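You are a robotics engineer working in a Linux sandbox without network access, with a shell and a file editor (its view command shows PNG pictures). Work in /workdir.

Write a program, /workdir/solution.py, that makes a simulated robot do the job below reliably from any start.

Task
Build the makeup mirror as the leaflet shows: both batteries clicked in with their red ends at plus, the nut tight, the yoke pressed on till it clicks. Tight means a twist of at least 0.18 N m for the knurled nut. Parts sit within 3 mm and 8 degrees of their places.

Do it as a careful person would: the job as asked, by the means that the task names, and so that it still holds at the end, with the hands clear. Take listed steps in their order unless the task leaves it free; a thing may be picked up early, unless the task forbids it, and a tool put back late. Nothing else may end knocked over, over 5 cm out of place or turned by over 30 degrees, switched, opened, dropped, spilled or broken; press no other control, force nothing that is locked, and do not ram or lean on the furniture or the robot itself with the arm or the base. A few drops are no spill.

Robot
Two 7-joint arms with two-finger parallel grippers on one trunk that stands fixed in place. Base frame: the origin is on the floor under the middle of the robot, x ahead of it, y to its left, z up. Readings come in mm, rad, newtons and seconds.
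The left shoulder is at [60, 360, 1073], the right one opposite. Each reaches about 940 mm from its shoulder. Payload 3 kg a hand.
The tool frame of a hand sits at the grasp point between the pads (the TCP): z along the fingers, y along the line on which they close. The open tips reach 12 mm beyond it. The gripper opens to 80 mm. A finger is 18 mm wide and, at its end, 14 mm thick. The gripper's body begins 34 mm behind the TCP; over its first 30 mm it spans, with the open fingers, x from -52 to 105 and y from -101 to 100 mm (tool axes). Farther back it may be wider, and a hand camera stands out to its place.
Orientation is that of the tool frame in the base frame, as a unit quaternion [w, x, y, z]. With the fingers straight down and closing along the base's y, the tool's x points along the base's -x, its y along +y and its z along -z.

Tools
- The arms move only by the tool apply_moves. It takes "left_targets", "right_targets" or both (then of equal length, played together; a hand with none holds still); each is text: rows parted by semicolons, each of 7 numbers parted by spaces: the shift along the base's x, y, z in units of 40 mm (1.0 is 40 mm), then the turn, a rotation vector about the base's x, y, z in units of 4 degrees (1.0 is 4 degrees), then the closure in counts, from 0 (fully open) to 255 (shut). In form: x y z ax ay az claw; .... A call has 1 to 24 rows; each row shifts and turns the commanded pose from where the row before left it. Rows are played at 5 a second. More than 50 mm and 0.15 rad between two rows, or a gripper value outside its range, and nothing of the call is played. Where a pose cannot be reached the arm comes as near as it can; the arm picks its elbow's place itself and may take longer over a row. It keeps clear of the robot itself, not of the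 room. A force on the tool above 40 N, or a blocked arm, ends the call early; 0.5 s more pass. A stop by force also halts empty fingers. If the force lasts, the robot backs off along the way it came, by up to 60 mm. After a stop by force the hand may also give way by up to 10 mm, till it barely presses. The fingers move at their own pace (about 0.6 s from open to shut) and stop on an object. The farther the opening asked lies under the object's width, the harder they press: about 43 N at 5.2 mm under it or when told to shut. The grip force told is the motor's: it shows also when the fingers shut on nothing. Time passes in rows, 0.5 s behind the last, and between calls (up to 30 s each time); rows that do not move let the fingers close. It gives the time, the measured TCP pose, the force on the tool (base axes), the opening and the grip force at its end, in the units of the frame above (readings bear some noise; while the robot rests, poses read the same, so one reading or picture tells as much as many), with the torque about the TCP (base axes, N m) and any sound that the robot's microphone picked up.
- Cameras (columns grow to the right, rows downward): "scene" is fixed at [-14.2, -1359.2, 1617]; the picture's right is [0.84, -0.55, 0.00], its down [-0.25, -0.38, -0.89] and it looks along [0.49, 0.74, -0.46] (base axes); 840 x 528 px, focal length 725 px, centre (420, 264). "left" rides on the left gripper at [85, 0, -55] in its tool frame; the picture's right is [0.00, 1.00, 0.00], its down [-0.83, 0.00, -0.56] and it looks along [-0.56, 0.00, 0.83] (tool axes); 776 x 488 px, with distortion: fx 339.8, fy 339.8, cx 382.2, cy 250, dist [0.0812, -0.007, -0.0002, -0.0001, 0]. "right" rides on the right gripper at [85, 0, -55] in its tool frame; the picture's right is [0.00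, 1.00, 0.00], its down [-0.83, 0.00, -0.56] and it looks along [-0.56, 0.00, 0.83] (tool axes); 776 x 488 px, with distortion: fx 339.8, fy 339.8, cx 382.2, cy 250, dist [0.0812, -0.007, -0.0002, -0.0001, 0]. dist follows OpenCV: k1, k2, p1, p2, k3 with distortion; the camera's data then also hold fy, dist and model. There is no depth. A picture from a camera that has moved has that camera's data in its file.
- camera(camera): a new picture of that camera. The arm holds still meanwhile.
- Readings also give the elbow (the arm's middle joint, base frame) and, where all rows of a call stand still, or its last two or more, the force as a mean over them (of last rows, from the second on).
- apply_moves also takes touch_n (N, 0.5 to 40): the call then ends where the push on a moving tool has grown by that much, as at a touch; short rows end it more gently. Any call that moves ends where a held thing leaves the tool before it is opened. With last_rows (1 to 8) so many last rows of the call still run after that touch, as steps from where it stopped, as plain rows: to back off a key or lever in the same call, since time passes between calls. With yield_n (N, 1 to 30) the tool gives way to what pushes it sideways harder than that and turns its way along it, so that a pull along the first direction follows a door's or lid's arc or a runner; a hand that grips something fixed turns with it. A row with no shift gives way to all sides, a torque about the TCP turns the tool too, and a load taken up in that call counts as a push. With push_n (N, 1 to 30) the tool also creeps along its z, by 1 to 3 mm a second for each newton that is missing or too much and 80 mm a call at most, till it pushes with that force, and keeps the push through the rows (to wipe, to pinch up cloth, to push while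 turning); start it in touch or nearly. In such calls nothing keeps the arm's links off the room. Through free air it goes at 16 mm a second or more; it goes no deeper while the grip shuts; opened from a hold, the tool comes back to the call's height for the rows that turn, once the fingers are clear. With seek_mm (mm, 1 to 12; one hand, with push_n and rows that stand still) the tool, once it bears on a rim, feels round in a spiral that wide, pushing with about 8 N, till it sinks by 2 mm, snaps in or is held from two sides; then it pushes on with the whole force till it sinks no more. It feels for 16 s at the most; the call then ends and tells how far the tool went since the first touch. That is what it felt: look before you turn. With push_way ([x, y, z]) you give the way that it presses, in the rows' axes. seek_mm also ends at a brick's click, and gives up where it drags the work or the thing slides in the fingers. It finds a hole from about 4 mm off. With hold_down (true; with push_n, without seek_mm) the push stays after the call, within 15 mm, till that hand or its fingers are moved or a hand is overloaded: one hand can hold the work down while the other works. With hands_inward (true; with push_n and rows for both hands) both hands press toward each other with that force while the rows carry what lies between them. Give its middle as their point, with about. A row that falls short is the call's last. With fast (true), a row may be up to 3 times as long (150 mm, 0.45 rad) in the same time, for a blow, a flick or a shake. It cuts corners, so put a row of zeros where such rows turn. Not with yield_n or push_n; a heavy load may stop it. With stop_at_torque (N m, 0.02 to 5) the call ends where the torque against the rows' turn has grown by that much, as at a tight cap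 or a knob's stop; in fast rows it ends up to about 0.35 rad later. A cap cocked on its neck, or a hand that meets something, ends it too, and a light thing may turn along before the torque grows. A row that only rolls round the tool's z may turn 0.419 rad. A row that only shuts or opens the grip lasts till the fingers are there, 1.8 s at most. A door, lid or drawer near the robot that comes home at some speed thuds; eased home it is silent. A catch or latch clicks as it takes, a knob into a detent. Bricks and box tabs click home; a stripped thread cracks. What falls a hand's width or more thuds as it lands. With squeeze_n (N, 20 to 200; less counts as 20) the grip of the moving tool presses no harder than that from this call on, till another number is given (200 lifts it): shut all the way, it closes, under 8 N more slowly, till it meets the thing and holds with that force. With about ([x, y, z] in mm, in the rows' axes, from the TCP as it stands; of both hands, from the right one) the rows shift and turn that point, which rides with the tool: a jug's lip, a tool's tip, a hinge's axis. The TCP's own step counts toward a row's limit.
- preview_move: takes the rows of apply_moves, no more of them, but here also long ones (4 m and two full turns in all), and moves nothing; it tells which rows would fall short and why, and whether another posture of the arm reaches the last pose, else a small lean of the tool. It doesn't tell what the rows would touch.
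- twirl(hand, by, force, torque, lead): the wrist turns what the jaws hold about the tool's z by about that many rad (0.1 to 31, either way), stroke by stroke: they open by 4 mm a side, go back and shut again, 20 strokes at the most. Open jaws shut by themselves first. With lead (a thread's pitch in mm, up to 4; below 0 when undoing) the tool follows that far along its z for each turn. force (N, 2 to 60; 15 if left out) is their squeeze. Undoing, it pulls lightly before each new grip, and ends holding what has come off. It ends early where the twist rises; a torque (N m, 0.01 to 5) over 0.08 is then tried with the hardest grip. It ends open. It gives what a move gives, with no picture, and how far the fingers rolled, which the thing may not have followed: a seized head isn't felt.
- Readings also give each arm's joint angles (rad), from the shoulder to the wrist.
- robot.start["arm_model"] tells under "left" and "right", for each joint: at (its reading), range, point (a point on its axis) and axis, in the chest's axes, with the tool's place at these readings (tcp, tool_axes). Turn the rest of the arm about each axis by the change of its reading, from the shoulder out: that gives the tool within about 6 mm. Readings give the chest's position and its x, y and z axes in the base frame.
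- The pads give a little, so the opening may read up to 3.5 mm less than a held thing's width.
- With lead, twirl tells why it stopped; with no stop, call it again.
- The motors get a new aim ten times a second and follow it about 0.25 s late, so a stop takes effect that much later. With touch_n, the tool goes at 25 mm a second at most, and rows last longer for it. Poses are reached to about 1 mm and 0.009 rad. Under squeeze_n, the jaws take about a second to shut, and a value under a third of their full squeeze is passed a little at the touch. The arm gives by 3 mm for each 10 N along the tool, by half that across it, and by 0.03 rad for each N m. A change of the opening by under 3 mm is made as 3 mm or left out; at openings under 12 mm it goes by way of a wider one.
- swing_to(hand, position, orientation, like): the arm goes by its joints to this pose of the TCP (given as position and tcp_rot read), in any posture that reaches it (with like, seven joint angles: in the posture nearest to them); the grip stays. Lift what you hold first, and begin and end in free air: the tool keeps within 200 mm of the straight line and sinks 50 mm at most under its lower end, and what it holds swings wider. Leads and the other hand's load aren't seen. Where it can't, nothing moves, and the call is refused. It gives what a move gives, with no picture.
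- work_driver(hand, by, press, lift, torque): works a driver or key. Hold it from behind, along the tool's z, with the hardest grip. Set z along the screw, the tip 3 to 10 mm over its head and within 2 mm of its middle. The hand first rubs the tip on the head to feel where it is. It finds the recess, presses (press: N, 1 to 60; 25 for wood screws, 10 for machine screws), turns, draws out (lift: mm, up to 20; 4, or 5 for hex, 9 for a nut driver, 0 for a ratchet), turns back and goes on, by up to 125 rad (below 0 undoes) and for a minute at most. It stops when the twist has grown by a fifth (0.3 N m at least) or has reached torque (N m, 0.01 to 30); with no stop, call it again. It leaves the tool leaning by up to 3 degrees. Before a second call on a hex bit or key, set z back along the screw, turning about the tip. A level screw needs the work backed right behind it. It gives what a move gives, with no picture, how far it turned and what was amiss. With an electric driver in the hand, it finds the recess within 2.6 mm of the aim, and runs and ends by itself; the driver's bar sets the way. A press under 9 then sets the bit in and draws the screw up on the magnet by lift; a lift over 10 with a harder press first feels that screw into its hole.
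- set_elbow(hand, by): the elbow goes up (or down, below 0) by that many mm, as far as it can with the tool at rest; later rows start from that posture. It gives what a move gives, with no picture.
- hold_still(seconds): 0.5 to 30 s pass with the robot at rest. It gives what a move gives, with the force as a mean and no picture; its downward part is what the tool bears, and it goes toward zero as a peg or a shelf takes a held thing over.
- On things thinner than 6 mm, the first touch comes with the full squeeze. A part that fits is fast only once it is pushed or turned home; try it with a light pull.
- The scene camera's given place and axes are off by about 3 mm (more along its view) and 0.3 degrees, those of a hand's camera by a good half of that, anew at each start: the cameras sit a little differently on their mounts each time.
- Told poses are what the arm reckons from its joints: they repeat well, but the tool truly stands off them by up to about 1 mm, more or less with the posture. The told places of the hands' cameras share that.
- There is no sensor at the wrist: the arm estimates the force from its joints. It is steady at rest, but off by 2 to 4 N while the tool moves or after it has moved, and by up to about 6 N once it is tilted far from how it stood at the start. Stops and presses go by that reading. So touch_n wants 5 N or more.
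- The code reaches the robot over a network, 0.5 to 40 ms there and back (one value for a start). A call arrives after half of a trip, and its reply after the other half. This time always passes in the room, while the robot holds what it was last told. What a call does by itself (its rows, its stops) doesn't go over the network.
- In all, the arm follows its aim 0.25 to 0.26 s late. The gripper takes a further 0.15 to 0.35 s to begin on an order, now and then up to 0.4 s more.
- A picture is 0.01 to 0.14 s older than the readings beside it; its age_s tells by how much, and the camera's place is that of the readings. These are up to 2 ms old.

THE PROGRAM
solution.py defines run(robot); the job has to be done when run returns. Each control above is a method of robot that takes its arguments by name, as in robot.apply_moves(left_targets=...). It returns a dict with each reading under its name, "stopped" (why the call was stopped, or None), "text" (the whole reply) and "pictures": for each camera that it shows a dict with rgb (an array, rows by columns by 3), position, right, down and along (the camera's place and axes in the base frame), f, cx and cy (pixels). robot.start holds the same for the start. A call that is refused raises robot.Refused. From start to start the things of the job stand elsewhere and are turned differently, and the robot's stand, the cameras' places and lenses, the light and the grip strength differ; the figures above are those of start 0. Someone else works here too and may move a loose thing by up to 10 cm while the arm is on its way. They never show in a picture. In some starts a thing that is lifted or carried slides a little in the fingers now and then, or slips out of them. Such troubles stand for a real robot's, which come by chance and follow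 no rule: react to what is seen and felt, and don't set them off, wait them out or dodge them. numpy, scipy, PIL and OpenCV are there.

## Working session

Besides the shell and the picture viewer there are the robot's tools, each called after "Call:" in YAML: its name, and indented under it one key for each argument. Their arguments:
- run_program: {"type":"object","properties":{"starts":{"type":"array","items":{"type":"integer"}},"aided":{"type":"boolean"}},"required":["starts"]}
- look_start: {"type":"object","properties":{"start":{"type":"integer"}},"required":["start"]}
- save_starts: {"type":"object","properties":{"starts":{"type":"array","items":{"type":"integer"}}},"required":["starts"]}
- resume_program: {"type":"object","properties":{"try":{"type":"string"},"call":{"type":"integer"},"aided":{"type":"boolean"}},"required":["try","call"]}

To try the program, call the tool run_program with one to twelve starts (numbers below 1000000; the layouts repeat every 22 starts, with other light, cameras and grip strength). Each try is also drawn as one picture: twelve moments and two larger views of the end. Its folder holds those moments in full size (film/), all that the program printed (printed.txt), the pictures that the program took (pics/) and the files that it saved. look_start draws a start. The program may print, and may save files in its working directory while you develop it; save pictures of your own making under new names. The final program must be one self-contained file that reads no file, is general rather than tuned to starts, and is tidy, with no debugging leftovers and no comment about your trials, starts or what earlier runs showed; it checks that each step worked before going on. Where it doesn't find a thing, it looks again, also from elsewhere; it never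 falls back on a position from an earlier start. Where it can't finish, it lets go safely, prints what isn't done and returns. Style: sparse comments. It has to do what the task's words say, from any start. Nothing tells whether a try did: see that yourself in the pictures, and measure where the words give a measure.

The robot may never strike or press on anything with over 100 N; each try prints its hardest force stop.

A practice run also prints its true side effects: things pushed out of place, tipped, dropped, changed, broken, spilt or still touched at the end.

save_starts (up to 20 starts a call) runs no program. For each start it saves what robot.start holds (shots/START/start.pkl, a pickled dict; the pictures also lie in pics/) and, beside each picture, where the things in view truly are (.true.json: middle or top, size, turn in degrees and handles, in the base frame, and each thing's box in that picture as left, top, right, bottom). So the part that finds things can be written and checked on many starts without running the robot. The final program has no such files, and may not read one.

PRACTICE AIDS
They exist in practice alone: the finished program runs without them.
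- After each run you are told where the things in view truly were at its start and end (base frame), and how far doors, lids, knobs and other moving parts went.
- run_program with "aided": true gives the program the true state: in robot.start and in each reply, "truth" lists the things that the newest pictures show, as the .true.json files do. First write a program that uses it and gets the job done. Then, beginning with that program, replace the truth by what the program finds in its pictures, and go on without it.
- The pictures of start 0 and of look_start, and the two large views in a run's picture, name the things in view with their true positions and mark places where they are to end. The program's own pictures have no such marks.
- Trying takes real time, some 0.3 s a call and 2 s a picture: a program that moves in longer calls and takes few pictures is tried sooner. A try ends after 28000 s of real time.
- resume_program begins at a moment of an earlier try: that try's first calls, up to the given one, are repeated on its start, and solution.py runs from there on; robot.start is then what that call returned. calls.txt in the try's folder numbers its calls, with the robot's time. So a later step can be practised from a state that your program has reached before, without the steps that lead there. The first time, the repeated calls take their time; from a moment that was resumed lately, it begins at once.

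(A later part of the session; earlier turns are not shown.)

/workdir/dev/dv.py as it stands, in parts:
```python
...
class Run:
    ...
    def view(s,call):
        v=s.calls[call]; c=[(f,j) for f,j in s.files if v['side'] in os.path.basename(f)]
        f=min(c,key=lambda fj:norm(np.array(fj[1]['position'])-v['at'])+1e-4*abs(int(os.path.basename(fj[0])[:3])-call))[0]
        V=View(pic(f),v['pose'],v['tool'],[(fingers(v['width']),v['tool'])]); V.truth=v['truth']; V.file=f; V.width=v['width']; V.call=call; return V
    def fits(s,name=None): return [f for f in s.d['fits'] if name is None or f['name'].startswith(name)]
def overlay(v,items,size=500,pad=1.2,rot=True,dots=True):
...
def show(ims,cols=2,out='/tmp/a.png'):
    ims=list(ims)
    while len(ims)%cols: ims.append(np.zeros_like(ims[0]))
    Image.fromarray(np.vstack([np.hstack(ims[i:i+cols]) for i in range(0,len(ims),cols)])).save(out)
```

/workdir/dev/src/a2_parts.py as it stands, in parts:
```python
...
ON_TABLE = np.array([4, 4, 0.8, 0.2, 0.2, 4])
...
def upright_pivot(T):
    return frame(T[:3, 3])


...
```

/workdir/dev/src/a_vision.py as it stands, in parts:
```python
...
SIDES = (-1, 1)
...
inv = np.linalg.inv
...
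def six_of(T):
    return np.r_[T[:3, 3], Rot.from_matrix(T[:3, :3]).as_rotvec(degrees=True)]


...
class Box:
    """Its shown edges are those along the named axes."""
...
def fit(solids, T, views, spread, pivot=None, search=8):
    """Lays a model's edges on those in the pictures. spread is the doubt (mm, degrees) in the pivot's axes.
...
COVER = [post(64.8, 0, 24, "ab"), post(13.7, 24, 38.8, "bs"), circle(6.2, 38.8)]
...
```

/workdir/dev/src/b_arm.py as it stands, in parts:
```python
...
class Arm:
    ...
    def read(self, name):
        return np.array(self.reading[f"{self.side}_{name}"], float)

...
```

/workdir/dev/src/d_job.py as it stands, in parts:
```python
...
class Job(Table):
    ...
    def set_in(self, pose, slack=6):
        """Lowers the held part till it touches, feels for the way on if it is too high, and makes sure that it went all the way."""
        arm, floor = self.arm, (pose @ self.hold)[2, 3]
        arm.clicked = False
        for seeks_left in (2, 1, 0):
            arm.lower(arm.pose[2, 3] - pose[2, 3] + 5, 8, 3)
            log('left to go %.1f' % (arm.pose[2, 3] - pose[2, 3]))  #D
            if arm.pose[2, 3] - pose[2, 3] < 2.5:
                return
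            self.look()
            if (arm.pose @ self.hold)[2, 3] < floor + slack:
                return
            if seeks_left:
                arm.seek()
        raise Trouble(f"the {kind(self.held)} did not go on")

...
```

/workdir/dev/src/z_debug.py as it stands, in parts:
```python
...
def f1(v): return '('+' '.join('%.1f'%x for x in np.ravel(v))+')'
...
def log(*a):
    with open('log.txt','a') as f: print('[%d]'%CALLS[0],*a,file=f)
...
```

Call:
run_program:
  starts: [0,2,4,5,6,7,8,10]
  aided: true

```text
start 0: the program ran to its end; ended at 437 s after 237 calls; force stops 1, the hardest at 40 N; side effects: none; picture: runs/025_start0/film.png
truly, at the start (base frame, mm): mirror base middle [769.0, -129.0, 794.0], turned 3.0 degrees; battery cover middle [863.0, 87.0, 759.0], turned 119.0 degrees; column middle [647.0, -167.0, 752.0], turned -60.0 degrees; mirror head middle [913.0, -521.0, 813.0], turned -76.0 degrees; battery middle [648.0, 5.0, 755.0], turned -93.0 degrees; battery middle [692.0, 3.0, 755.0], turned 87.0 degrees; knurled nut middle [702.0, 102.0, 746.0], turned 33.0 degrees; yoke middle [637.0, -433.0, 797.0], turned -58.0 degrees; battery rest middle [670.0, 4.0, 746.0], turned -93.0 degrees; yoke rest middle [637.0, -433.0, 752.0], turned -58.0 degrees
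truly, at the end (base frame, mm): mirror base middle [771.0, -131.0, 794.0], turned -18.0 degrees; battery cover middle [771.0, -131.0, 775.0], turned 116.0 degrees; column middle [771.0, -131.0, 807.0], turned -86.0 degrees; mirror head middle [913.0, -521.0, 813.0], turned -76.0 degrees; knurled nut middle [771.0, -131.0, 827.0], turned 98.0 degrees; yoke middle [771.0, -131.0, 880.0], turned -17.0 degrees; yoke rest middle [637.0, -433.0, 752.0], turned -63.0 degrees
the mirror head: the head is out of reach
the mirror head: the head is out of reach
the mirror head: the head is out of reach
the mirror head: the head is out of reach
left: ['the mirror head']

start 2: the program ran to its end; ended at 425 s after 232 calls; force stops 0; side effects: none; picture: runs/025_start2/film.png
truly, at the start (base frame, mm): mirror base middle [740.0, -76.0, 794.0], turned -114.0 degrees; battery cover middle [643.0, 217.0, 759.0], turned 168.0 degrees; column middle [597.0, -88.0, 752.0], turned -48.0 degrees; mirror head middle [770.0, -533.0, 813.0], turned -81.0 degrees; battery middle [485.0, 14.0, 755.0], turned -94.0 degrees; battery middle [529.0, 10.0, 755.0], turned 86.0 degrees; knurled nut middle [756.0, 86.0, 746.0], turned 45.0 degrees; yoke middle [582.0, -342.0, 797.0], turned -100.0 degrees; yoke rest middle [582.0, -342.0, 752.0], turned -100.0 degrees; mirror rest middle [770.0, -533.0, 779.0], turned -81.0 degrees; battery rest middle [507.0, 12.0, 746.0], turned -94.0 degrees
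truly, at the end (base frame, mm): mirror base middle [743.0, -73.0, 794.0], turned -138.0 degrees; battery cover middle [743.0, -73.0, 775.0], turned 27.0 degrees; column middle [743.0, -73.0, 807.0], turned -62.0 degrees; mirror head middle [743.0, -74.0, 919.0], turned -137.0 degrees; battery middle [761.0, -93.0, 767.0], turned -139.0 degrees; battery middle [725.0, -53.0, 767.0], turned -137.0 degrees; knurled nut middle [743.0, -73.0, 826.0], turned -24.0 degrees; yoke middle [743.0, -73.0, 880.0], turned -137.0 degrees; yoke rest middle [583.0, -342.0, 752.0], turned -99.0 degrees
the column: the column is not where it was
left: []

start 4: the program ran to its end; ended at 444 s after 235 calls; force stops 3, the hardest at 42 N; side effects: none; picture: runs/025_start4/film.png
truly, at the start (base frame, mm): mirror base middle [767.0, -266.0, 794.0], turned -167.0 degrees; battery cover middle [770.0, 29.0, 759.0], turned -105.0 degrees; column middle [610.0, -154.0, 752.0], turned -73.0 degrees; mirror head middle [787.0, -490.0, 813.0], turned -59.0 degrees; battery middle [578.0, 15.0, 755.0], turned -103.0 degrees; battery middle [621.0, 5.0, 755.0], turned 77.0 degrees; knurled nut middle [738.0, 306.0, 746.0], turned -164.0 degrees; yoke middle [613.0, -415.0, 797.0], turned -116.0 degrees; battery rest middle [600.0, 10.0, 746.0], turned -103.0 degrees; yoke rest middle [613.0, -415.0, 752.0], turned -116.0 degrees
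truly, at the end (base frame, mm): mirror base middle [767.0, -263.0, 794.0], turned 160.0 degrees; battery cover middle [767.0, -262.0, 775.0], turned 175.0 degrees; column middle [767.0, -263.0, 807.0], turned -125.0 degrees; mirror head middle [766.0, -263.0, 919.0], turned -20.0 degrees; knurled nut middle [767.0, -263.0, 826.0], turned 107.0 degrees; yoke middle [767.0, -263.0, 880.0], turned 160.0 degrees; yoke rest middle [612.0, -414.0, 752.0], turned -118.0 degrees
left: []

start 5: the program ran to its end; ended at 423 s after 243 calls; force stops 1, the hardest at 40 N; side effects: none; picture: runs/025_start5/film.png
truly, at the start (base frame, mm): mirror base middle [666.0, -227.0, 794.0], turned -177.0 degrees; battery cover middle [837.0, -140.0, 759.0], turned -176.0 degrees; column middle [763.0, -1.0, 752.0], turned 67.0 degrees; mirror head middle [953.0, -515.0, 813.0], turned -89.0 degrees; battery middle [596.0, -61.0, 755.0], turned -86.0 degrees; battery middle [640.0, -57.0, 755.0], turned 94.0 degrees; knurled nut middle [753.0, 88.0, 746.0], turned -50.0 degrees; yoke middle [733.0, -456.0, 797.0], turned -106.0 degrees; yoke rest middle [733.0, -456.0, 752.0], turned -106.0 degrees; battery rest middle [618.0, -59.0, 746.0], turned -86.0 degrees
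truly, at the end (base frame, mm): mirror base middle [665.0, -220.0, 794.0], turned -180.0 degrees; battery cover middle [666.0, -219.0, 775.0], turned 118.0 degrees; column middle [665.0, -219.0, 807.0], turned -21.0 degrees; mirror head middle [953.0, -515.0, 813.0], turned -89.0 degrees; battery middle [665.0, -247.0, 767.0], turned -179.0 degrees; battery middle [665.0, -193.0, 767.0], turned -179.0 degrees; knurled nut middle [665.0, -220.0, 826.0], turned -125.0 degrees; yoke middle [665.0, -220.0, 880.0], turned -1.0 degrees; yoke rest middle [732.0, -455.0, 752.0], turned -104.0 degrees
the cover: stopped in row 6 (right hand): the held thing left the tool; the commanded pose is now the measured one
the nut: stopped in row 12 (right hand): the held thing left the tool; the commanded pose is now the measured one
the mirror head: the head is out of reach
the mirror head: the head is out of reach
the mirror head: the head is out of reach
the mirror head: the head is out of reach
left: ['the mirror head']

start 6: the program ran to its end; ended at 425 s after 241 calls; force stops 0; side effects: none; picture: runs/025_start6/film.png
truly, at the start (base frame, mm): mirror base middle [791.0, -170.0, 794.0], turned 149.0 degrees; battery cover middle [853.0, 37.0, 759.0], turned 128.0 degrees; column middle [664.0, 167.0, 752.0], turned -121.0 degrees; mirror head middle [960.0, -403.0, 813.0], turned -62.0 degrees; battery middle [620.0, 74.0, 755.0], turned -82.0 degrees; battery middle [664.0, 81.0, 755.0], turned 98.0 degrees; knurled nut middle [654.0, 258.0, 746.0], turned -157.0 degrees; yoke middle [625.0, -434.0, 797.0], turned -86.0 degrees; battery rest middle [642.0, 78.0, 746.0], turned -82.0 degrees
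truly, at the end (base frame, mm): mirror base middle [783.0, -172.0, 794.0], turned 159.0 degrees; battery cover middle [782.0, -172.0, 775.0], turned -132.0 degrees; column middle [783.0, -171.0, 807.0], turned -148.0 degrees; mirror head middle [960.0, -403.0, 813.0], turned -62.0 degrees; battery middle [773.0, -197.0, 767.0], turned 160.0 degrees; battery middle [792.0, -146.0, 767.0], turned 159.0 degrees; knurled nut middle [783.0, -172.0, 826.0], turned 94.0 degrees; yoke middle [783.0, -172.0, 880.0], turned -20.0 degrees; yoke rest middle [625.0, -434.0, 752.0], turned -88.0 degrees
the cover: the cover is not where it was
the mirror head: the head is out of reach
the mirror head: the head is out of reach
the mirror head: the head is out of reach
the mirror head: the head is out of reach
left: ['the mirror head']

start 7: the program ran to its end; ended at 262 s after 142 calls; force stops 1, the hardest at 40 N; side effects: lm cover is still touched; picture: runs/025_start7/film.png
truly, at the start (base frame, mm): mirror base middle [783.0, -191.0, 794.0], turned -130.0 degrees; battery cover middle [680.0, 264.0, 759.0], turned 67.0 degrees; column middle [785.0, 50.0, 752.0], turned 140.0 degrees; mirror head middle [837.0, -406.0, 813.0], turned -69.0 degrees; battery middle [663.0, 19.0, 755.0], turned -53.0 degrees; battery middle [698.0, 45.0, 755.0], turned 127.0 degrees; knurled nut middle [548.0, 128.0, 746.0], turned 151.0 degrees; yoke middle [582.0, -273.0, 797.0], turned -78.0 degrees; yoke rest middle [582.0, -273.0, 752.0], turned -78.0 degrees; battery rest middle [680.0, 32.0, 746.0], turned -53.0 degrees; mirror leaflet middle [967.0, 179.0, 873.0], turned -100.0 degrees
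truly, at the end (base frame, mm): mirror base middle [754.0, -290.0, 822.0], turned -137.0 degrees; battery cover middle [622.0, 125.0, 994.0], turned 24.0 degrees; column middle [785.0, 50.0, 752.0], turned 140.0 degrees; mirror head middle [843.0, -412.0, 813.0], turned -70.0 degrees; battery middle [780.0, -318.0, 820.0], turned -137.0 degrees; battery middle [757.0, -286.0, 784.0], turned -137.0 degrees; knurled nut middle [548.0, 128.0, 746.0], turned 151.0 degrees; yoke middle [582.0, -273.0, 797.0], turned -78.0 degrees; battery rest middle [680.0, 32.0, 746.0], turned -53.0 degrees; mirror leaflet middle [967.0, 179.0, 873.0], turned -100.0 degrees
the second battery: the battery cannot be put on as it is held
the cover: the cover is not seated
the cover: the base is not where it was
the cover: the base was not found
the cover: the base was not found
left: ['the cover', 'the column', 'the nut', 'tightening the nut', 'the yoke', 'the mirror head']

start 8: the program ran to its end; ended at 480 s after 266 calls; force stops 0; side effects: none; picture: runs/025_start8/film.png
truly, at the start (base frame, mm): mirror base middle [692.0, -198.0, 794.0], turned 173.0 degrees; battery cover middle [755.0, 148.0, 759.0], turned 139.0 degrees; column middle [738.0, -12.0, 752.0], turned -43.0 degrees; mirror head middle [838.0, -478.0, 813.0], turned -123.0 degrees; battery middle [527.0, 0.0, 755.0], turned -106.0 degrees; battery middle [570.0, -12.0, 755.0], turned 74.0 degrees; knurled nut middle [677.0, 328.0, 746.0], turned 160.0 degrees; yoke middle [633.0, -388.0, 797.0], turned -59.0 degrees; yoke rest middle [633.0, -388.0, 752.0], turned -59.0 degrees; battery rest middle [548.0, -6.0, 746.0], turned -106.0 degrees; mirror rest middle [838.0, -478.0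, 779.0], turned -123.0 degrees
truly, at the end (base frame, mm): mirror base middle [691.0, -198.0, 794.0], turned 159.0 degrees; battery cover middle [691.0, -197.0, 775.0], turned 13.0 degrees; column middle [691.0, -198.0, 807.0], turned -64.0 degrees; mirror head middle [692.0, -198.0, 919.0], turned -21.0 degrees; knurled nut middle [691.0, -198.0, 826.0], turned 172.0 degrees; yoke middle [691.0, -198.0, 880.0], turned -21.0 degrees; yoke rest middle [635.0, -388.0, 752.0], turned -59.0 degrees
the cover: the cover is not where it was
left: []

start 10: the program ran to its end; ended at 397 s after 223 calls; force stops 0; side effects: none; picture: runs/025_start10/film.png
truly, at the start (base frame, mm): mirror base middle [738.0, -209.0, 794.0], turned 2.0 degrees; battery cover middle [781.0, 86.0, 759.0], turned 95.0 degrees; column middle [643.0, -235.0, 752.0], turned 101.0 degrees; mirror head middle [847.0, -400.0, 813.0], turned -98.0 degrees; battery middle [571.0, 15.0, 755.0], turned -94.0 degrees; battery middle [615.0, 12.0, 755.0], turned 86.0 degrees; knurled nut middle [667.0, 197.0, 746.0], turned 63.0 degrees; yoke middle [610.0, -363.0, 797.0], turned -118.0 degrees; battery rest middle [593.0, 14.0, 746.0], turned -94.0 degrees; yoke rest middle [610.0, -363.0, 752.0], turned -118.0 degrees
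truly, at the end (base frame, mm): mirror base middle [739.0, -212.0, 794.0], turned 2.0 degrees; battery cover middle [738.0, -212.0, 775.0], turned 144.0 degrees; column middle [739.0, -211.0, 807.0], turned 95.0 degrees; mirror head middle [739.0, -212.0, 919.0], turned 3.0 degrees; battery middle [739.0, -239.0, 767.0], turned 3.0 degrees; battery middle [738.0, -185.0, 767.0], turned 1.0 degrees; knurled nut middle [739.0, -212.0, 826.0], turned -83.0 degrees; yoke middle [739.0, -212.0, 880.0], turned -177.0 degrees; yoke rest middle [609.0, -363.0, 752.0], turned -114.0 degrees
left: []
```

```bash
cd /workdir; dev/sm 025 "TROUBLE|Traceback|Error|poor|real time|click|left to go|base goes|turned 2[1-9]" | sed -E 's/left to go/ltg/g; s/TROUBLE the mirror head the head is out of reach//g' | cut -c1-600; grep -h "too hard\|above 40\|overload" runs/025_*/log.txt | head -3 | cut -c1-300; grep -ho "\['stopped[^]]*" runs/025_*/log.txt | sed -E 's/[0-9]+//g' | sort | uniq -c
```

```text
== 025_start0
[32] click True height 0.8; [57] click True height 0.5; [96] ltg 54.0; [99] ltg -0.6; [118] ltg 51.2; [121] ltg -0.5; [141] ltg 16.2; [144] ltg -0.6; [156] turned 280; [218] ltg 1.4; [221] click True height -0.2; [226] ; [229] ; [232] ; [234] ; [237] real time 585;
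== 025_start10
[32] click True height 0.4; [59] click True height 0.2; [77] ltg 54.4; [80] ltg -0.9; [99] ltg 0.3; [119] ltg -0.5; [129] turned 280; [169] turned 2171; [192] ltg 13.5; [195] ltg 2.1; [197] click True height 0.7; [217] ltg -1.1; [223] real time 548;
== 025_start2
[32] click True height 1.1; [57] click True height 0.5; [80] ltg 53.3; [83] ltg -1.6; [91] TROUBLE the column the column is not where it was; [113] ltg 2.2; [133] ltg 15.9; [136] ltg -0.4; [146] turned 280; [182] turned 2182; [205] ltg 2.0; [207] click True height 0.2; [227] ltg 0.1; [232] real time 598;
== 025_start4
[30] click True height 0.8; [56] click True height 0.6; [75] ltg -0.3; [94] ltg -0.3; [131] ltg -0.8; [142] turned 280; [180] turned 2213; [203] ltg 12.4; [206] ltg 2.4; [210] click True height 0.5; [230] ltg 1.2; [235] real time 654;
== 025_start5
[30] click True height 1.1; [54] click True height 0.6; [67] TROUBLE the cover stopped in row 6 (right hand): the held thing left the tool; the commanded pose is now ; [91] ltg 55.4; [94] ltg 0.3; [113] ltg 34.7; [116] ltg -2.6; [130] TROUBLE the nut stopped in row 12 (right hand): the held thing left the tool; the commanded pose is now ; [153] ltg -0.4; [164] turned 279; [202] turned 2185; [225] ltg 2.2; [226] click True height 0.3; [231] ; [234] ; [237] ; [239] ; [243] real time 574;
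== 025_start6
[9] base goes by -10.0 0.0 15.0; [49] click True height 0.6; [75] click True height 0.6; [84] TROUBLE the cover the cover is not where it was; [109] ltg -0.7; [128] ltg 50.4; [131] ltg -2.3; [152] ltg -0.6; [163] turned 280; [201] turned 2176; [224] ltg 1.8; [225] click True height 0.3; [230] ; [233] ; [236] ; [238] ; [241] real time 563;
== 025_start7
[31] click True height 0.8; [43] TROUBLE the second battery the battery cannot be put on as it is held; [58] click True height 0.2; [77] ltg 37.6; [80] ltg -1.1; [84] TROUBLE the cover the cover is not seated; [100] TROUBLE the cover the base is not where it was; [120] TROUBLE the cover the base was not found; [140] TROUBLE the cover the base was not found; [142] real time 381;
== 025_start8
[30] click True height 0.4; [55] click True height 0.6; [62] TROUBLE the cover the cover is not where it was; [65] way poor 14; [104] ltg 52.4; [107] ltg -2.2; [126] ltg 36.3; [129] ltg -1.1; [166] ltg -0.2; [177] turned 280; [236] ltg 16.6; [239] ltg 2.9; [241] click True height 1.8; [255] way poor 16; [261] ltg -2.5; [266] real time 613;
      4 ['stopped in row  (left hand): the force on the tool changed by as much as was asked; the commanded pose now lies on the'
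     26 ['stopped in row  (right hand): the force on the tool changed by as much as was asked; the commanded pose now lies on th'
     53 ['stopped in row  (right hand): the force on the tool changed by as much as was asked; the commanded pose now lies on the'
      2 ['stopped in row  (right hand): the force on the tool passed its limit at  N (the readings are from after the stop); t'
      2 ['stopped in row  (right hand): the held thing left the tool; the commanded pose is now the measured one'
      7 ['stopped in row  (right hand): the torque grew by the amount asked; the commanded pose is now the measured one'
```

```bash
cd /workdir; dev/lg 025_start7 '===== the first' 200 | grep -v " way " | sed -n '1,62p' | sed -E 's/ Tz [-0-9.]+//; s/ mv r t[0-9]+//; s/e \([^)]*\) [0-9.]+ //'
```

```text
[34] ===== the first battery1
[34] plan right battery 1 9.6 yaw 37 tilt 0
[35]   23 (664.3 18.8 831.1) y37 F (-0.2 0.2 1.5) w79.8  
[36] look r ..|battery (663 19 755) y-53 t9
[36] measure 0.84 battery 1 (662.2 19.3 753.7) -52.8 err (-0.8 0.3 -1.3) yaw 0.2
[37]   5 (662.2 19.4 783.2) y37 F (1.4 -1.3 0.3) w79.8  
[38] look r ..|nut (548 128 746) y151 t0
[38] measure 0.74 battery 1 (661.9 19.5 754.5) -52.6 err (-1.1 0.5 -0.5) yaw 0.4
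[39]   2 (662.2 19.4 783.3) y37 F (1.4 -1.3 0.4) w65.8  
[40]   7 (661.8 19.7 760.7) y37 F (0.9 -1.0 1.1) w65.8 touch_n=10 
[41]   2 (661.8 19.7 760.7) y37 F (1.0 -0.9 1.2) w49.6  
[42]   5 (662.2 19.5 785.9) y37 F (1.2 0.3 -2.4) w49.6  
[43] look r ..|nut (548 128 746) y151 t0
[43] hold battery 0.82 0.81 (0.8 0.5 -0.6 -0.9 0.0 -0.6) (1.1 0.5 -0.9 -1.0 0.0 -0.8)
[43] held battery (660.4 19.9 780.5) -52.2 err (-1.6 -0.1 0.5) yaw 0.8
[43] TROUBLE the second battery the battery cannot be put on as it is held
[45]   5 (661.9 18.8 816.1) y37 F (0.2 0.5 -1.2) w49.6  
[46] look r ..|battery (662 19 811) y-53 t10
[46] hold battery 0.88 0.88 (-0.3 0.3 0.5 0.1 -0.0 0.5) (-0.4 0.3 0.6 0.2 -0.0 0.7)
[46] held battery (661.2 19.7 809.6) -53.2 err (-0.8 0.7 -1.4) yaw -0.2
[47]   20 (801.6 -210.2 811.3) y-39 F (1.7 -1.3 2.3) w49.6  
[48] look r ..|battery (763 -174 767) y-129 t21
[48] hold battery 0.61 0.60 (-0.1 0.5 -0.0 0.6 -0.0 -0.5) (-0.0 0.5 -0.1 0.5 -0.0 -0.5)
[48] held battery (801.6 -210.3 804.8) -128.6 err (0.6 -0.3 -1.2) yaw 1.4
[48] measure 0.68 base (783.3 -191.8 739.7) -130.3 err (0.4 -0.8 0.2) yaw -0.3
[49]   1 (804.2 -209.1 810.7) y-41 F (2.0 0.1 0.0) w49.6  
[50]   1 (804.2 -210.4 797.7) y-41 F (1.1 -0.2 -0.6) w49.6 touch_n=10 
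[51]   1 (804.2 -209.7 789.2) y-41 F (0.9 0.6 0.0) w49.6 touch_n=10 
[52]   9 (804.7 -210.2 784.2) y-41 F (1.2 -1.1 0.2) w49.6 touch_n=6 ['stopped in row 6: touch
[53]   2 (803.7 -210.0 784.2) y-41 F (1.5 -2.0 -0.3) w57.4  
[54]   1 (804.2 -210.3 793.7) y-41 F (0.3 -0.3 -0.3) w57.4  
[55]   1 (805.2 -210.4 796.9) y-40 F (-0.9 -0.2 0.3) w57.4  
[56]   2 (805.2 -210.5 796.8) y-40 F (-0.8 -0.3 0.2) w0.0  
[57]   9 (805.7 -210.7 791.5) y-40 F (-1.8 -0.6 0.7) w0.0 touch_n=6 ['stopped in row 7: touch
[58]   19 (808.2 -211.2 785.7) y-40 F (-3.0 -5.1 21.7) w0.0 touch_n=24 ['heard: snap']
[58] click True height 0.2
[59]   1 (805.5 -210.5 786.4) y-40 F (2.0 -1.5 0.3) w0.0  
[60]   5 (805.0 -210.2 835.8) y-40 F (0.5 0.4 -1.6) w79.5  
[61] look r ..|battery (763 -174 767) y-129 t21
[61] measure 0.74 base (783.1 -191.8 739.5) -130.4 err (0.1 -0.7 0.0) yaw -0.4
[61] seat battery 0.74 (-0.5 0.3 -1.1 0.0 0.4 -0.0)
[61] red ends (0.00 1.00)
[61] ===== the second battery2
[61] plan right cover 4.6 yaw -135 tilt 42
[63]   44 (678.8 262.5 853.6) y-135 F (3.1 -1.2 -1.3) w79.5  
[64] look r cover (680 264 759) y67 t0
[64] measure 0.94 cover (680.1 263.1 740.2) -0.2 err (0.0 -0.9 0.7)
[65]   5 (679.5 262.0 805.9) y-135 F (0.9 -1.1 -0.7) w79.5  
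[66] look r cover (680 264 759) y67 t0
[66] measure 0.85 cover (680.2 262.8 739.9) 0.1 err (0.2 -1.2 0.4)
[67]   2 (679.5 262.0 806.1) y-135 F (0.9 -1.1 -0.7) w55.4  
[68]   7 (679.3 261.8 783.0) y-135 F (0.6 -2.4 -1.6) w55.4 touch_n=10 
[69]   2 (679.3 261.8 783.0) y-135 F (0.5 -2.1 -1.1) w26.9  
[70]   5 (679.0 261.4 808.1) y-135 F (1.4 -0.1 -2.2) w26.9  
[71] look r cover (681 263 785) y67 t0
[71] hold cover 0.76 0.76 (1.9 0.0 0.7 0.2 -0.1 0.2) (1.9 0.0 0.7 0.2 -0.2 0.2)
[71] held cover (680.4 261.9 764.8) 0.1 err (-0.4 -1.1 -0.7)
[72]   17 (718.7 -97.7 918.0) y124 F (1.1 1.9 0.0) w26.9  
[73] look r ..|cover (720 -100 895) y-33 t1
[73] hold cover 0.82 0.82 (1.9 -0.0 0.7 0.2 -0.0 0.1) (1.9 -0.0 0.7 0.1 -0.0 0.1)
[73] held cover (718.3 -101.6 874.8) -100.5 err (-1.7 -1.4 -0.7)
[73] measure 0.83 base (781.5 -190.9 739.9) -130.5 err (-1.7 0.1 0.4) yaw -0.5
```

```bash
cd /workdir; dev/lg 025_start7 '^.74.' 260 | grep -v " way " | sed -n '1,40p' | sed -E 's/ Tz [-0-9.]+//; s/ mv r t[0-9]+//; s/e \([^)]*\) [0-9.]+ //'; grep -h "^\[84\] look" runs/025_start7/log.txt
```

```text
[74]   8 (779.0 -188.5 916.5) y124 F (1.8 2.2 2.4) w26.9  
[75]   1 (779.2 -187.8 904.8) y124 F (1.4 0.0 0.7) w26.9 touch_n=10 
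[76]   1 (779.4 -188.0 895.2) y124 F (0.1 1.0 0.4) w26.9 touch_n=10 
[77]   36 (781.0 -189.0 836.3) y124 F (3.8 2.7 -0.3) w26.9 touch_n=8 ['stopped in row 23: touch
[77] left to go 37.6
[78] look r ..|battery (763 -174 767) y-129 t21
[78] hold cover 0.73 0.74 (1.9 0.1 0.7 0.2 0.2 0.2) (2.0 0.1 0.7 0.2 0.2 0.3)
[78] held cover (780.7 -192.6 793.1) -100.5 err (-1.3 -1.6 -0.4)
[79]   3 (785.0 -190.7 797.6) y125 F (-2.7 3.2 10.5) w26.6 push_n=10 seek_mm=6  ['the right tool went since the first touch: [4.2, -2.0, -1.2]']
[80]   4 (784.9 -190.5 797.6) y124 F (0.9 1.1 1.0) w26.6 touch_n=8 ['stopped in row 4: touch
[80] left to go -1.1
[81]   2 (784.9 -190.6 797.6) y124 F (1.3 0.6 0.6) w44.5  
[82]   8 (784.8 -191.2 906.0) y124 F (1.5 1.4 0.7) w44.5  
[83]   2 (785.0 -190.9 905.4) y124 F (1.0 1.1 1.6) w80.1  
[84] look r ..|battery (766 -174 767) y-131 t21
[84] seat cover 0.94 (-0.4 4.4 0.2 -0.9 0.4 -0.0)
[84] TROUBLE the cover the cover is not seated
[86]   2 (785.0 -190.8 905.4) y125 F (1.1 1.2 1.6) w80.1  
[87]   5 (784.9 -190.9 936.1) y125 F (0.8 0.8 2.4) w80.1  
[87] plan right cover 3.5 yaw -86 tilt 43
[89]   32 (784.9 -196.0 868.1) y-86 F (0.6 -1.9 -0.7) w80.1  
[90] look r ..|battery (766 -174 767) y-131 t21
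[90] measure 0.80 cover (786.1 -193.7 756.0) -130.7 err (0.2 -0.9 0.4)
[91]   5 (786.5 -195.6 822.2) y-85 F (-0.4 -3.4 -0.9) w80.1  
[92] look r ..|battery (766 -174 767) y-131 t21
[92] measure 0.63 cover (786.4 -193.5 755.7) -130.8 err (0.5 -0.8 0.2)
[93]   2 (786.5 -195.5 822.2) y-85 F (-0.4 -3.3 -0.9) w56.0  
[94]   7 (787.4 -196.0 798.4) y-86 F (-0.5 -2.8 -2.1) w56.0 touch_n=10 
[95]   1 (786.3 -195.9 800.7) y-85 F (1.4 -2.3 -2.4) w56.0 touch_n=10 
[96]   2 (786.3 -196.0 800.6) y-85 F (1.8 -2.7 -2.4) w26.3  
[97]   5 (786.7 -195.4 825.6) y-85 F (1.0 -2.9 -2.0) w26.3  
[98] look r ..|battery (766 -174 767) y-131 t21
[98] hold cover 0.75 0.75 (1.7 0.1 2.2 0.0 -1.9 0.1) (1.7 0.1 2.2 0.1 -2.0 0.1)
[98] held cover (786.1 -193.3 780.8) -130.6 err (0.1 -0.0 -0.7)
[99]   11 (761.2 -303.8 918.3) y-100 F (-1.0 -3.9 -12.8) w26.3  
[100] look r ..|battery (751 -277 849) y-146 t22
[100] hold cover 0.73 0.73 (1.6 0.1 2.3 0.0 -2.0 0.1) (1.6 0.1 2.3 0.0 -2.0 0.1)
[100] held cover (761.8 -301.2 873.3) -145.5 err (-0.2 -0.2 -0.2)
[100] measure 0.01 base (781.2 -190.9 739.9) -130.5 err (17.0 109.0 -82.6) yaw 16.5
[100] TROUBLE the cover the base is not where it was
[84] look r base (786 -192 794) y-132 t0|cover (786 -193 775) y-39 t0|battery (806 -210 767) y-133 t16|battery (766 -174 767) y-131 t21
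```

```bash
cd /workdir; cat > /tmp/t.py <<'E'
exec(open('/workdir/dev/dv.py').read())
r=Run('025_start7')
ims=[]
for c in (73,78,84):
    v=r.view(c); ims.append(cv2.resize(v.picture['rgb'][::-1,::-1],None,fx=.75,fy=.75))
f=[f for f in r.fits('cover') if f['call']==84][0]
ims.append(cv2.resize(overlay(v,[(COVER,f['T'])],582),(582,366)))
show(ims)
E
python3 /tmp/t.py
```

```text
(no output)
```

View /tmp/a.png

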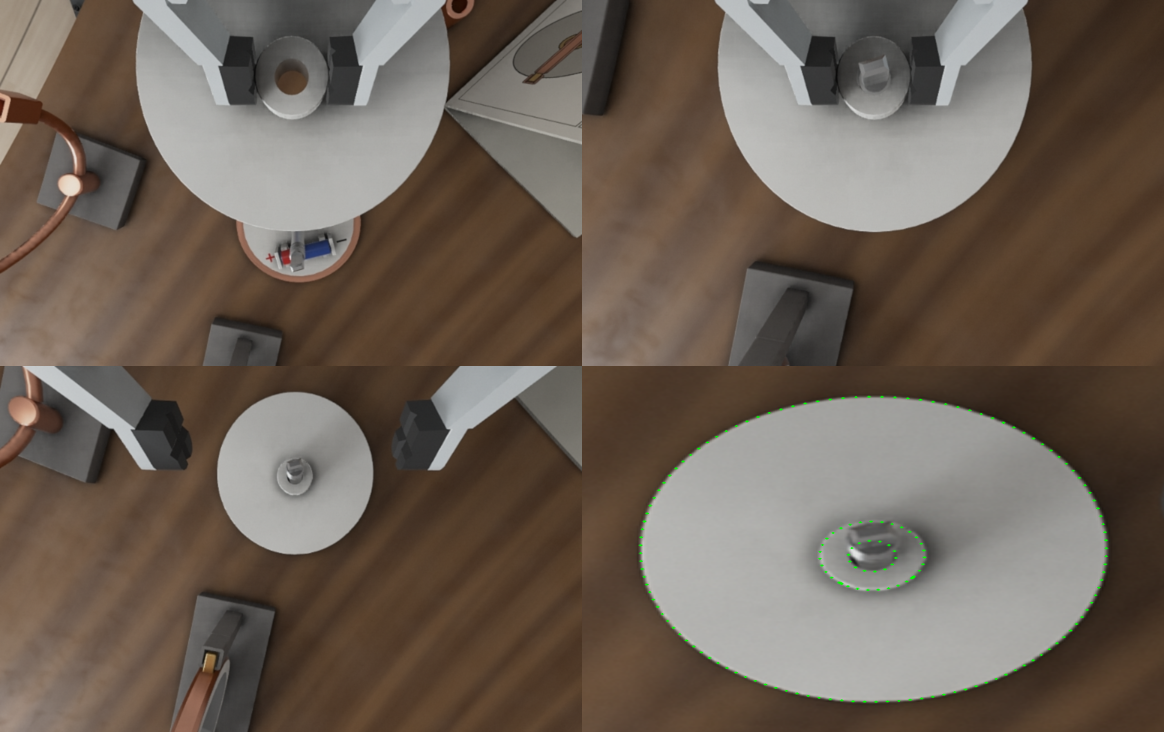

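```bash
cd /workdir; for s in 0 8 4 5; do echo == $s; dev/lg 025_start$s '===== the nut' 250 | sed -n '/===== the nut/,/===== tight/p' | grep -E "push_n|turned 1[6-9]|turned 2[0-9]{3}|seat|limit" | sed -E 's/ mv r //; s/stop_at_torque=0.3 push_n=20//' | cut -c1-170; done; python3 - <<'E'
import re,glob,numpy as np
for d in sorted(glob.glob('/workdir/runs/025_*')):
    L=open(d+'/log.txt').read().split('\n'); name=None
    for i,l in enumerate(L):
        m=re.search(r'held (\w+) .* err (\([^)]*\))',l)
        if m: name=m.group(1); he=m.group(2)
        m=re.search(r'measure [0-9.]+ base .* err (\([^)]*\))',l)
        if m: be=m.group(1)
        m=re.search(r'left to go (.*)',l)
        if m: ltg=m.group(1)
        m=re.search(r' y(-?\d+) .*first touch: \[(.*?)\]',l)
        if m:
            a=np.radians(float(m.group(1))); v=np.array(eval(m.group(2))); c=-np.array([np.cos(a),np.sin(a)]); s=np.array([-c[1],c[0]])
            f=lambda t:np.array([float(x) for x in t.strip('()').split()])
            h,b=f(he),f(be)
            print(d[-7:],name,ltg,'seek cam %.1f side %.1f z %.1f'%(v[:2]@c,v[:2]@s,v[2]),'| held err cam %.1f side %.1f z %.1f | base err cam %.1f side %.1f z %.1f'%(h[:2]@c,h[:2]@s,h[2],b[:2]@c,b[:2]@s,b[2]),re.search(r"stopped in row \d+ \(right hand\): (.{20})|$",l).group(1))
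E
```

```text
== 0
[184] turned 1681
[189] turned 1961
[195]  t367 49 (770.9 -131.9 832.9) y101 e (0.5 -0.5 -1.5) 174.1 F (-1.5 -0.1 0.5) Tz -0.02 w30.9   ['stopped in row 21: the torque grew by the amount asked; the commande
[195] turned 2067
[199] seat nut 0.76 (0.0 0.0 -0.1 -0.3 0.1 0.0)
== 8
[203] turned 1680
[208] turned 1959
[213]  t398 49 (690.1 -197.7 832.4) y67 e (-0.3 -0.6 -1.8) 143.7 F (-5.2 0.1 2.4) Tz 0.07 w30.2   ['stopped in row 24: the torque grew by the amount asked; the commanded 
[213] turned 2096
[217] seat nut 0.69 (0.1 0.4 -0.2 0.5 -0.2 -0.0)
== 4
[169] turned 1681
[174] turned 1961
[180]  t343 49 (766.2 -265.2 832.2) y-55 e (0.7 -0.3 -2.8) 28.5 F (-0.7 -4.0 1.0) Tz -0.27 w30.4   ['stopped in row 21: the torque grew by the amount asked; the commanded
[180] turned 2213
[184] seat nut 0.76 (0.2 -0.0 0.1 -0.6 -0.4 -0.0)
== 5
[190] turned 1680
[196] turned 1960
[202]  t362 49 (665.6 -225.0 832.6) y-23 e (-0.1 0.0 -2.2) 55.3 F (-0.6 0.5 1.4) Tz -0.03 w30.4   ['stopped in row 16: the torque grew by the amount asked; the commanded 
[202] turned 2185
[206] seat nut 0.70 (0.5 0.3 -0.8 -0.1 -0.7 -0.0)
_start0 cover 54.0 seek cam -0.4 side 0.6 z -54.8 | held err cam 0.1 side -1.6 z 0.4 | base err cam -0.8 side -2.0 z 0.9 it sank and bears ag
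_start0 column 51.2 seek cam 0.8 side 0.4 z -37.6 | held err cam 0.8 side 0.1 z -0.1 | base err cam -1.7 side 0.2 z 0.5 it sank and bears ag
_start0 nut 16.2 seek cam -1.5 side 0.7 z -16.7 | held err cam 2.3 side -1.7 z -0.3 | base err cam 2.7 side -2.4 z 0.8 it sank and bears ag
start10 cover 54.4 seek cam 0.3 side 0.5 z -54.7 | held err cam -1.5 side -1.0 z -0.6 | base err cam -1.5 side -1.1 z 0.7 it sank and bears ag
start10 yoke 13.5 seek cam 0.4 side 0.4 z -11.5 | held err cam 2.2 side 1.1 z -0.2 | base err cam 0.8 side 0.5 z 0.6 it sank and bears ag
_start2 cover 53.3 seek cam -0.6 side 0.2 z -54.7 | held err cam 2.5 side 0.8 z 0.8 | base err cam 1.7 side 0.5 z 2.1 it sank and bears ag
_start2 nut 15.9 seek cam -1.1 side -0.0 z -16.5 | held err cam 2.3 side 0.5 z -0.4 | base err cam 3.3 side 0.9 z 1.0 it sank and bears ag
_start4 yoke 12.4 seek cam -1.0 side 1.2 z 0.6 | held err cam 1.5 side -0.0 z 0.1 | base err cam 0.6 side -1.2 z 0.4 None
_start5 cover 55.4 seek cam 1.5 side 0.8 z -54.0 | held err cam 0.2 side -0.7 z -1.2 | base err cam -2.3 side -0.6 z 0.2 it sank and bears ag
_start5 column 34.7 seek cam 0.8 side 0.2 z -37.3 | held err cam -1.6 side -0.2 z -3.4 | base err cam -1.8 side 0.6 z 0.9 it sank and bears ag
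_start6 column 50.4 seek cam 0.0 side 2.0 z -52.4 | held err cam 0.1 side -2.0 z -1.2 | base err cam -0.7 side -2.7 z 1.6 it sank and bears ag
_start7 cover 37.6 seek cam 4.0 side 2.3 z -1.2 | held err cam 0.6 side -2.0 z -0.4 | base err cam -1.1 side -1.3 z 0.4 None
_start8 cover 52.4 seek cam 2.2 side -2.8 z -0.3 | held err cam 0.4 side 1.1 z 0.7 | base err cam 0.3 side 0.1 z 2.2 it sank and bears ag
_start8 column 36.3 seek cam 0.5 side -0.4 z -37.4 | held err cam 0.5 side -0.2 z -0.8 | base err cam 0.1 side -0.1 z 0.6 it sank and bears ag
_start8 yoke 16.6 seek cam 2.8 side -2.0 z -13.7 | held err cam 1.1 side 1.8 z -0.3 | base err cam -0.4 side 2.2 z 0.2 it sank and bears ag
```

```bash
cd /workdir; F='s/ Tz [-0-9.]+//; s/ mv r//; s/e \([^)]*\) [0-9.]+ //; s/; the commanded.*//'; dev/lg 025_start5 '^.62.' 260 | grep -v " way " | sed -n '1,22p' | sed -E "$F"; dev/lg 025_start5 '^.127.' 260 | grep -v " way " | sed -n '1,18p' | sed -E "$F"; grep -E "hold " runs/025_start5/log.txt runs/023_start1/log.txt -h | cut -c1-75 | sed -E 's/\) \(.*//' | tr '\n' ';'; dev/lg 023_start1 '^.120.' 260 | grep -v " way " | sed -n '1,14p' | sed -E "$F"
```

```text
[62]   t112 2 (834.8 -138.4 807.5) y150 F (2.3 1.0 0.4) w55.9  
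[63]   t114 7 (835.5 -139.1 785.0) y150 F (2.6 0.9 0.2) w55.9 touch_n=10 
[64]   t115 2 (835.5 -139.0 785.0) y150 F (2.2 0.7 0.1) w27.1  
[65]   t117 5 (835.4 -138.9 809.2) y150 F (3.7 0.2 0.1) w27.1  
[66] look r ..|column (763 -1 752) y67 t0
[66] hold cover 0.79 0.78 (1.4 -0.1 0.9 -0.0 -0.5 -0.1) (1.5 -0.1 0.9 -0.0 -0.5 -0.1)
[66] held cover (836.4 -139.1 764.0) -0.1 err (-0.6 -0.2 -0.5)
[67]   t119 11 (742.1 -124.9 868.1) y119 F (2.0 1.6 -1.2) w0.0  ['stopped in row 6: the held thing left the tool
[67] TROUBLE the cover stopped in row 6: the held thing left the tool
[69]   t122 2 (742.3 -124.9 868.2) y119 F (2.3 2.2 -1.1) w26.9  
[70]   t123 2 (742.3 -124.9 868.2) y119 F (2.3 2.2 -1.1) w40.9  
[71]   t124 5 (741.7 -124.6 898.8) y119 F (1.5 2.2 0.7) w40.9  
[72]   t128 17 (691.4 -141.9 979.8) y19 F (0.1 0.1 -0.6) w80.0  
[73] look r 
[73] sightings cover 0.90 (772.4 -129.2 740.9) 0.21 (774.9 -122.1 739.8) 0.14 (782.9 -131.5 739.8)
[74]   t131 10 (769.1 -145.0 898.7) y73 F (-0.8 1.1 0.1) w80.0  
[75] look r ..|cover (773 -129 759) y165 t0
[75] confirm 0.88
[75] note cover (772.4 -128.6 740.4) 1.2 err (-0.6 0.3 0.9)
[75] plan right cover 2.1 yaw 136 tilt 42
[76]   t137 17 (770.6 -128.4 854.0) y136 F (3.8 1.4 0.7) w80.0  
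[77] look r ..|battery (665 -200 767) y-176 t21
[127]   t216 2 (753.4 88.2 755.6) y-150 F (1.3 -1.4 0.3) w30.6  
[128]   t217 5 (753.9 88.5 780.2) y-150 F (-0.5 -0.6 -1.1) w30.6  
[129] look r nut (753 90 771) y-49 t1
[129] hold nut 0.68 0.69 (0.7 0.1 0.4 0.0 -0.1 0.0) (0.9 0.1 0.2 0.1 0.1 0.0)
[129] held nut (751.9 89.1 764.5) 0.2 err (-1.1 -0.9 -0.5)
[130]   t220 19 (700.1 -97.8 845.2) y131 F (0.9 1.0 -0.1) w0.0  ['stopped in row 12: the held thing left the tool
[130] TROUBLE the nut stopped in row 12: the held thing left the tool
[132]   t224 2 (700.1 -97.9 845.2) y131 F (1.8 -0.1 -0.6) w31.1  
[133]   t225 2 (700.1 -97.9 845.2) y131 F (1.8 -0.1 -0.6) w45.1  
[134]   t226 5 (700.3 -97.9 875.3) y131 F (2.0 0.9 -1.5) w45.1  
[135]   t230 17 (650.2 -117.1 980.8) y22 F (1.2 1.1 -0.9) w80.0  
[136] look r 
[136] sightings nut 0.95 (715.3 -74.2 740.1) 0.09 (725.8 -74.3 739.9) 0.05 (694.5 -71.5 740.0)
[137]   t233 11 (721.6 -49.7 896.7) y79 F (0.7 1.4 -0.2) w80.0  
[138] look r nut (715 -74 746) y-111 t0
[138] confirm 0.84
[138] note nut (715.0 -73.2 740.6) -0.0 err (-0.1 0.9 0.6)
[138] plan right nut 0.7 yaw 30 tilt 1
[18] hold battery 0.80 0.84 (-0.7 0.1 -0.3 0.3 -0.0 1.2;[20] hold battery 0.63 0.64 (-0.2 0.2 -0.7 0.3 -0.0 1.2;[42] hold battery 0.89 0.88 (-0.2 -0.2 0.9 -0.3 -0.0 -1.0;[44] hold battery 0.55 0.65 (0.4 -0.4 -0.0 0.6 0.0 0.7;[66] hold cover 0.79 0.78 (1.4 -0.1 0.9 -0.0 -0.5 -0.1;[84] hold cover 0.80 0.80 (2.5 -0.0 1.2 -0.2 0.3 -0.1;[86] hold cover 0.83 0.83 (2.5 0.1 1.3 -0.1 0.3 -0.1;[92] hold cover 0.80 0.80 (2.2 -0.0 1.1 -0.2 3.5 -0.2;[107] hold column 0.57 0.50 (-0.0 0.2 1.3 0.5 -2.2 0.1;[109] hold column 0.52 0.52 (0.2 0.3 1.6 -0.6 1.1 -0.2;[114] hold column 0.62 0.56 (-0.5 0.1 1.7 -0.1 5.1 -0.0;[129] hold nut 0.68 0.69 (0.7 0.1 0.4 0.0 -0.1 0.0;[147] hold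 nut 0.91 0.91 (-0.0 -0.1 0.0 -0.8 0.2 -0.0;[149] hold nut 0.87 0.87 (0.0 -0.0 -0.0 -0.7 0.4 -0.0;[219] hold yoke 0.53 0.56 (1.0 -0.4 -0.4 0.3 2.0 -0.2;[221] hold yoke 0.52 0.52 (-0.3 -0.2 0.5 0.7 0.6 -1.9;[18] hold base 0.75 0.75 (0.0 -0.4 0.7 -0.3 0.2 0.1);[35] hold battery 0.81 0.81 (1.0 0.4 -1.1 -0.7 0.0 -0.3);[37] hold battery 0.64 0.62 (0.1 -0.0 0.5 0.2 0.0 0.3);[59] hold battery 0.81 0.82 (-0.9 -0.1 1.6 -0.3 -0.0 -0.8);[62] hold battery 0.67 0.67 (0.4 0.1 1.4 1.0 0.0 0.2);[84] hold cover 0.75 0.75 (-0.6 0.2 -0.1 -0.0 0.2 0.0);[86] hold cover 0.78 0.78 (0.0 -0.1 0.0 -0.1 -0.0 -0.1);[92] hold cover 0.68 0.69 (-3.7 -0.1 5.0 0.1 -0.7 0.0);[105] hold column 0.60 0.60 (-0.3 0.0 0.2 0.1 -0.2 0.0);[107] hold column 0.57 0.57 (-0.2 -0.0 0.1 -0.1 -0.1 0.0);[140] hold nut 0.88 0.88 (-0.9 0.0 -0.6 0.2 2.9 0.0);[142] hold nut 0.88 0.88 (-0.0 -0.0 0.0 0.0 0.0 -0.0);[212] hold yoke 0.57 0.55 (1.2 0.3 -0.9 -0.9 1.7 0.4);[214] hold yoke 0.54 0.54 (0.6 -0.1 -0.3 0.4 0.1 -0.1);[219] hold yoke 0.59 0.59 (-0.0 0.1 -0.0 -0.4 0.5 0.4);[222] hold yoke 0.56 0.56 (0.8 -0.1 -0.4 0.5 0.2 -0.1);[224] hold yoke 0.55 0.55 (0.1 0.0 -0.1 -0.2 0.0 0.1);[229] hold yoke 0.62 0.62 (-1.2 0.0 0.7 -0.1 -0.3 0.0);[232] hold yoke 0.56 0.55 (0.8 -0.1 -0.4 0.2 0.2 -0.0);[234] hold yoke 0.55 0.55 (0.1 -0.0 -0.0 0.1 0.0 -0.0);[239] hold yoke 0.60 0.59 (-0.5 0.1 0.2 -0.5 0.1 0.2);[242] hold yoke 0.53 0.53 (0.8 -0.1 -0.4 0.4 0.2 -0.1);[244] hold yoke 0.55 0.55 (-0.2 0.0 0.1 -0.1 -0.1 0.0);[264] hold head 0.75 0.75 (-0.6 -0.1 0.1 -0.4 -1.7 -0.1);[266] hold head 0.80 0.80 (-0.1 -0.0 -0.3 0.1 0.4 0.1);[120]   t206 2 (545.4 38.4 775.2) y90 F (1.1 0.8 1.7) w59.8  
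[121]   t208 7 (546.2 39.0 753.8) y90 F (-0.6 0.6 1.6) w59.8 touch_n=10 
[122]   t209 2 (546.0 39.4 753.6) y90 F (2.2 0.4 1.6) w31.1  
[123]   t210 5 (545.9 39.0 779.2) y90 F (0.8 2.8 0.8) w0.0  ['stopped in row 5: the held thing left the tool
[123] TROUBLE the nut stopped in row 5: the held thing left the tool
[125]   t213 2 (545.9 39.1 779.0) y90 F (0.9 2.8 0.9) w31.1  
[126]   t214 2 (545.9 39.1 779.0) y90 F (0.8 2.9 0.7) w45.1  
[127]   t216 5 (545.8 39.2 809.1) y90 F (1.3 -0.3 -1.1) w45.1  
[128]   t219 14 (554.1 45.1 991.6) y39 F (2.7 1.6 0.0) w80.1  
[129] look r 
[129] sightings nut 0.90 (544.3 40.8 740.1) 0.04 (546.4 62.0 740.0) 0.03 (523.1 42.1 740.0)
[130]   t222 11 (541.5 64.5 902.7) y95 F (3.5 1.9 0.5) w80.1  
[131] look r nut (546 41 746) y-169 t0
[131] confirm 0.86
```

```bash
cd /workdir; cat > /tmp/t.py <<'E'
exec(open('/workdir/dev/dv.py').read())
M=[Box((-85,85),(-40,40),(-73,-61))]+[Box((60*s,77*s),(-9,9),(-61,5.5)) for s in SIDES]
ims=[]
for run,calls in (('025_start10',None),('025_start2',None)):
    r=Run(run); fs=r.fits('head')
    for f in fs[:3:2]:
        v=r.view(f['call']); T0=fs[0]['T']
        T,sh=fit(M,T0,[v],ON_TABLE,upright_pivot(T0),10); print(f['call'],sh,f1(six_of(inv(T0)@T)))
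        ims.append(overlay(v,[(M,T)],480))
show(ims,2)
E
python3 /tmp/t.py
```

```text
204 0.7053180299981143 (0.2 0.3 -0.6 -0.1 -0.0 0.1)
211 0.5946234076397625 (-0.1 0.3 -0.9 -0.1 -0.2 0.1)
214 0.670806456148215 (-0.1 0.1 -0.4 -0.2 0.1 -0.0)
221 0.6419172370523202 (0.3 -0.9 -0.4 0.2 0.2 0.0)
```

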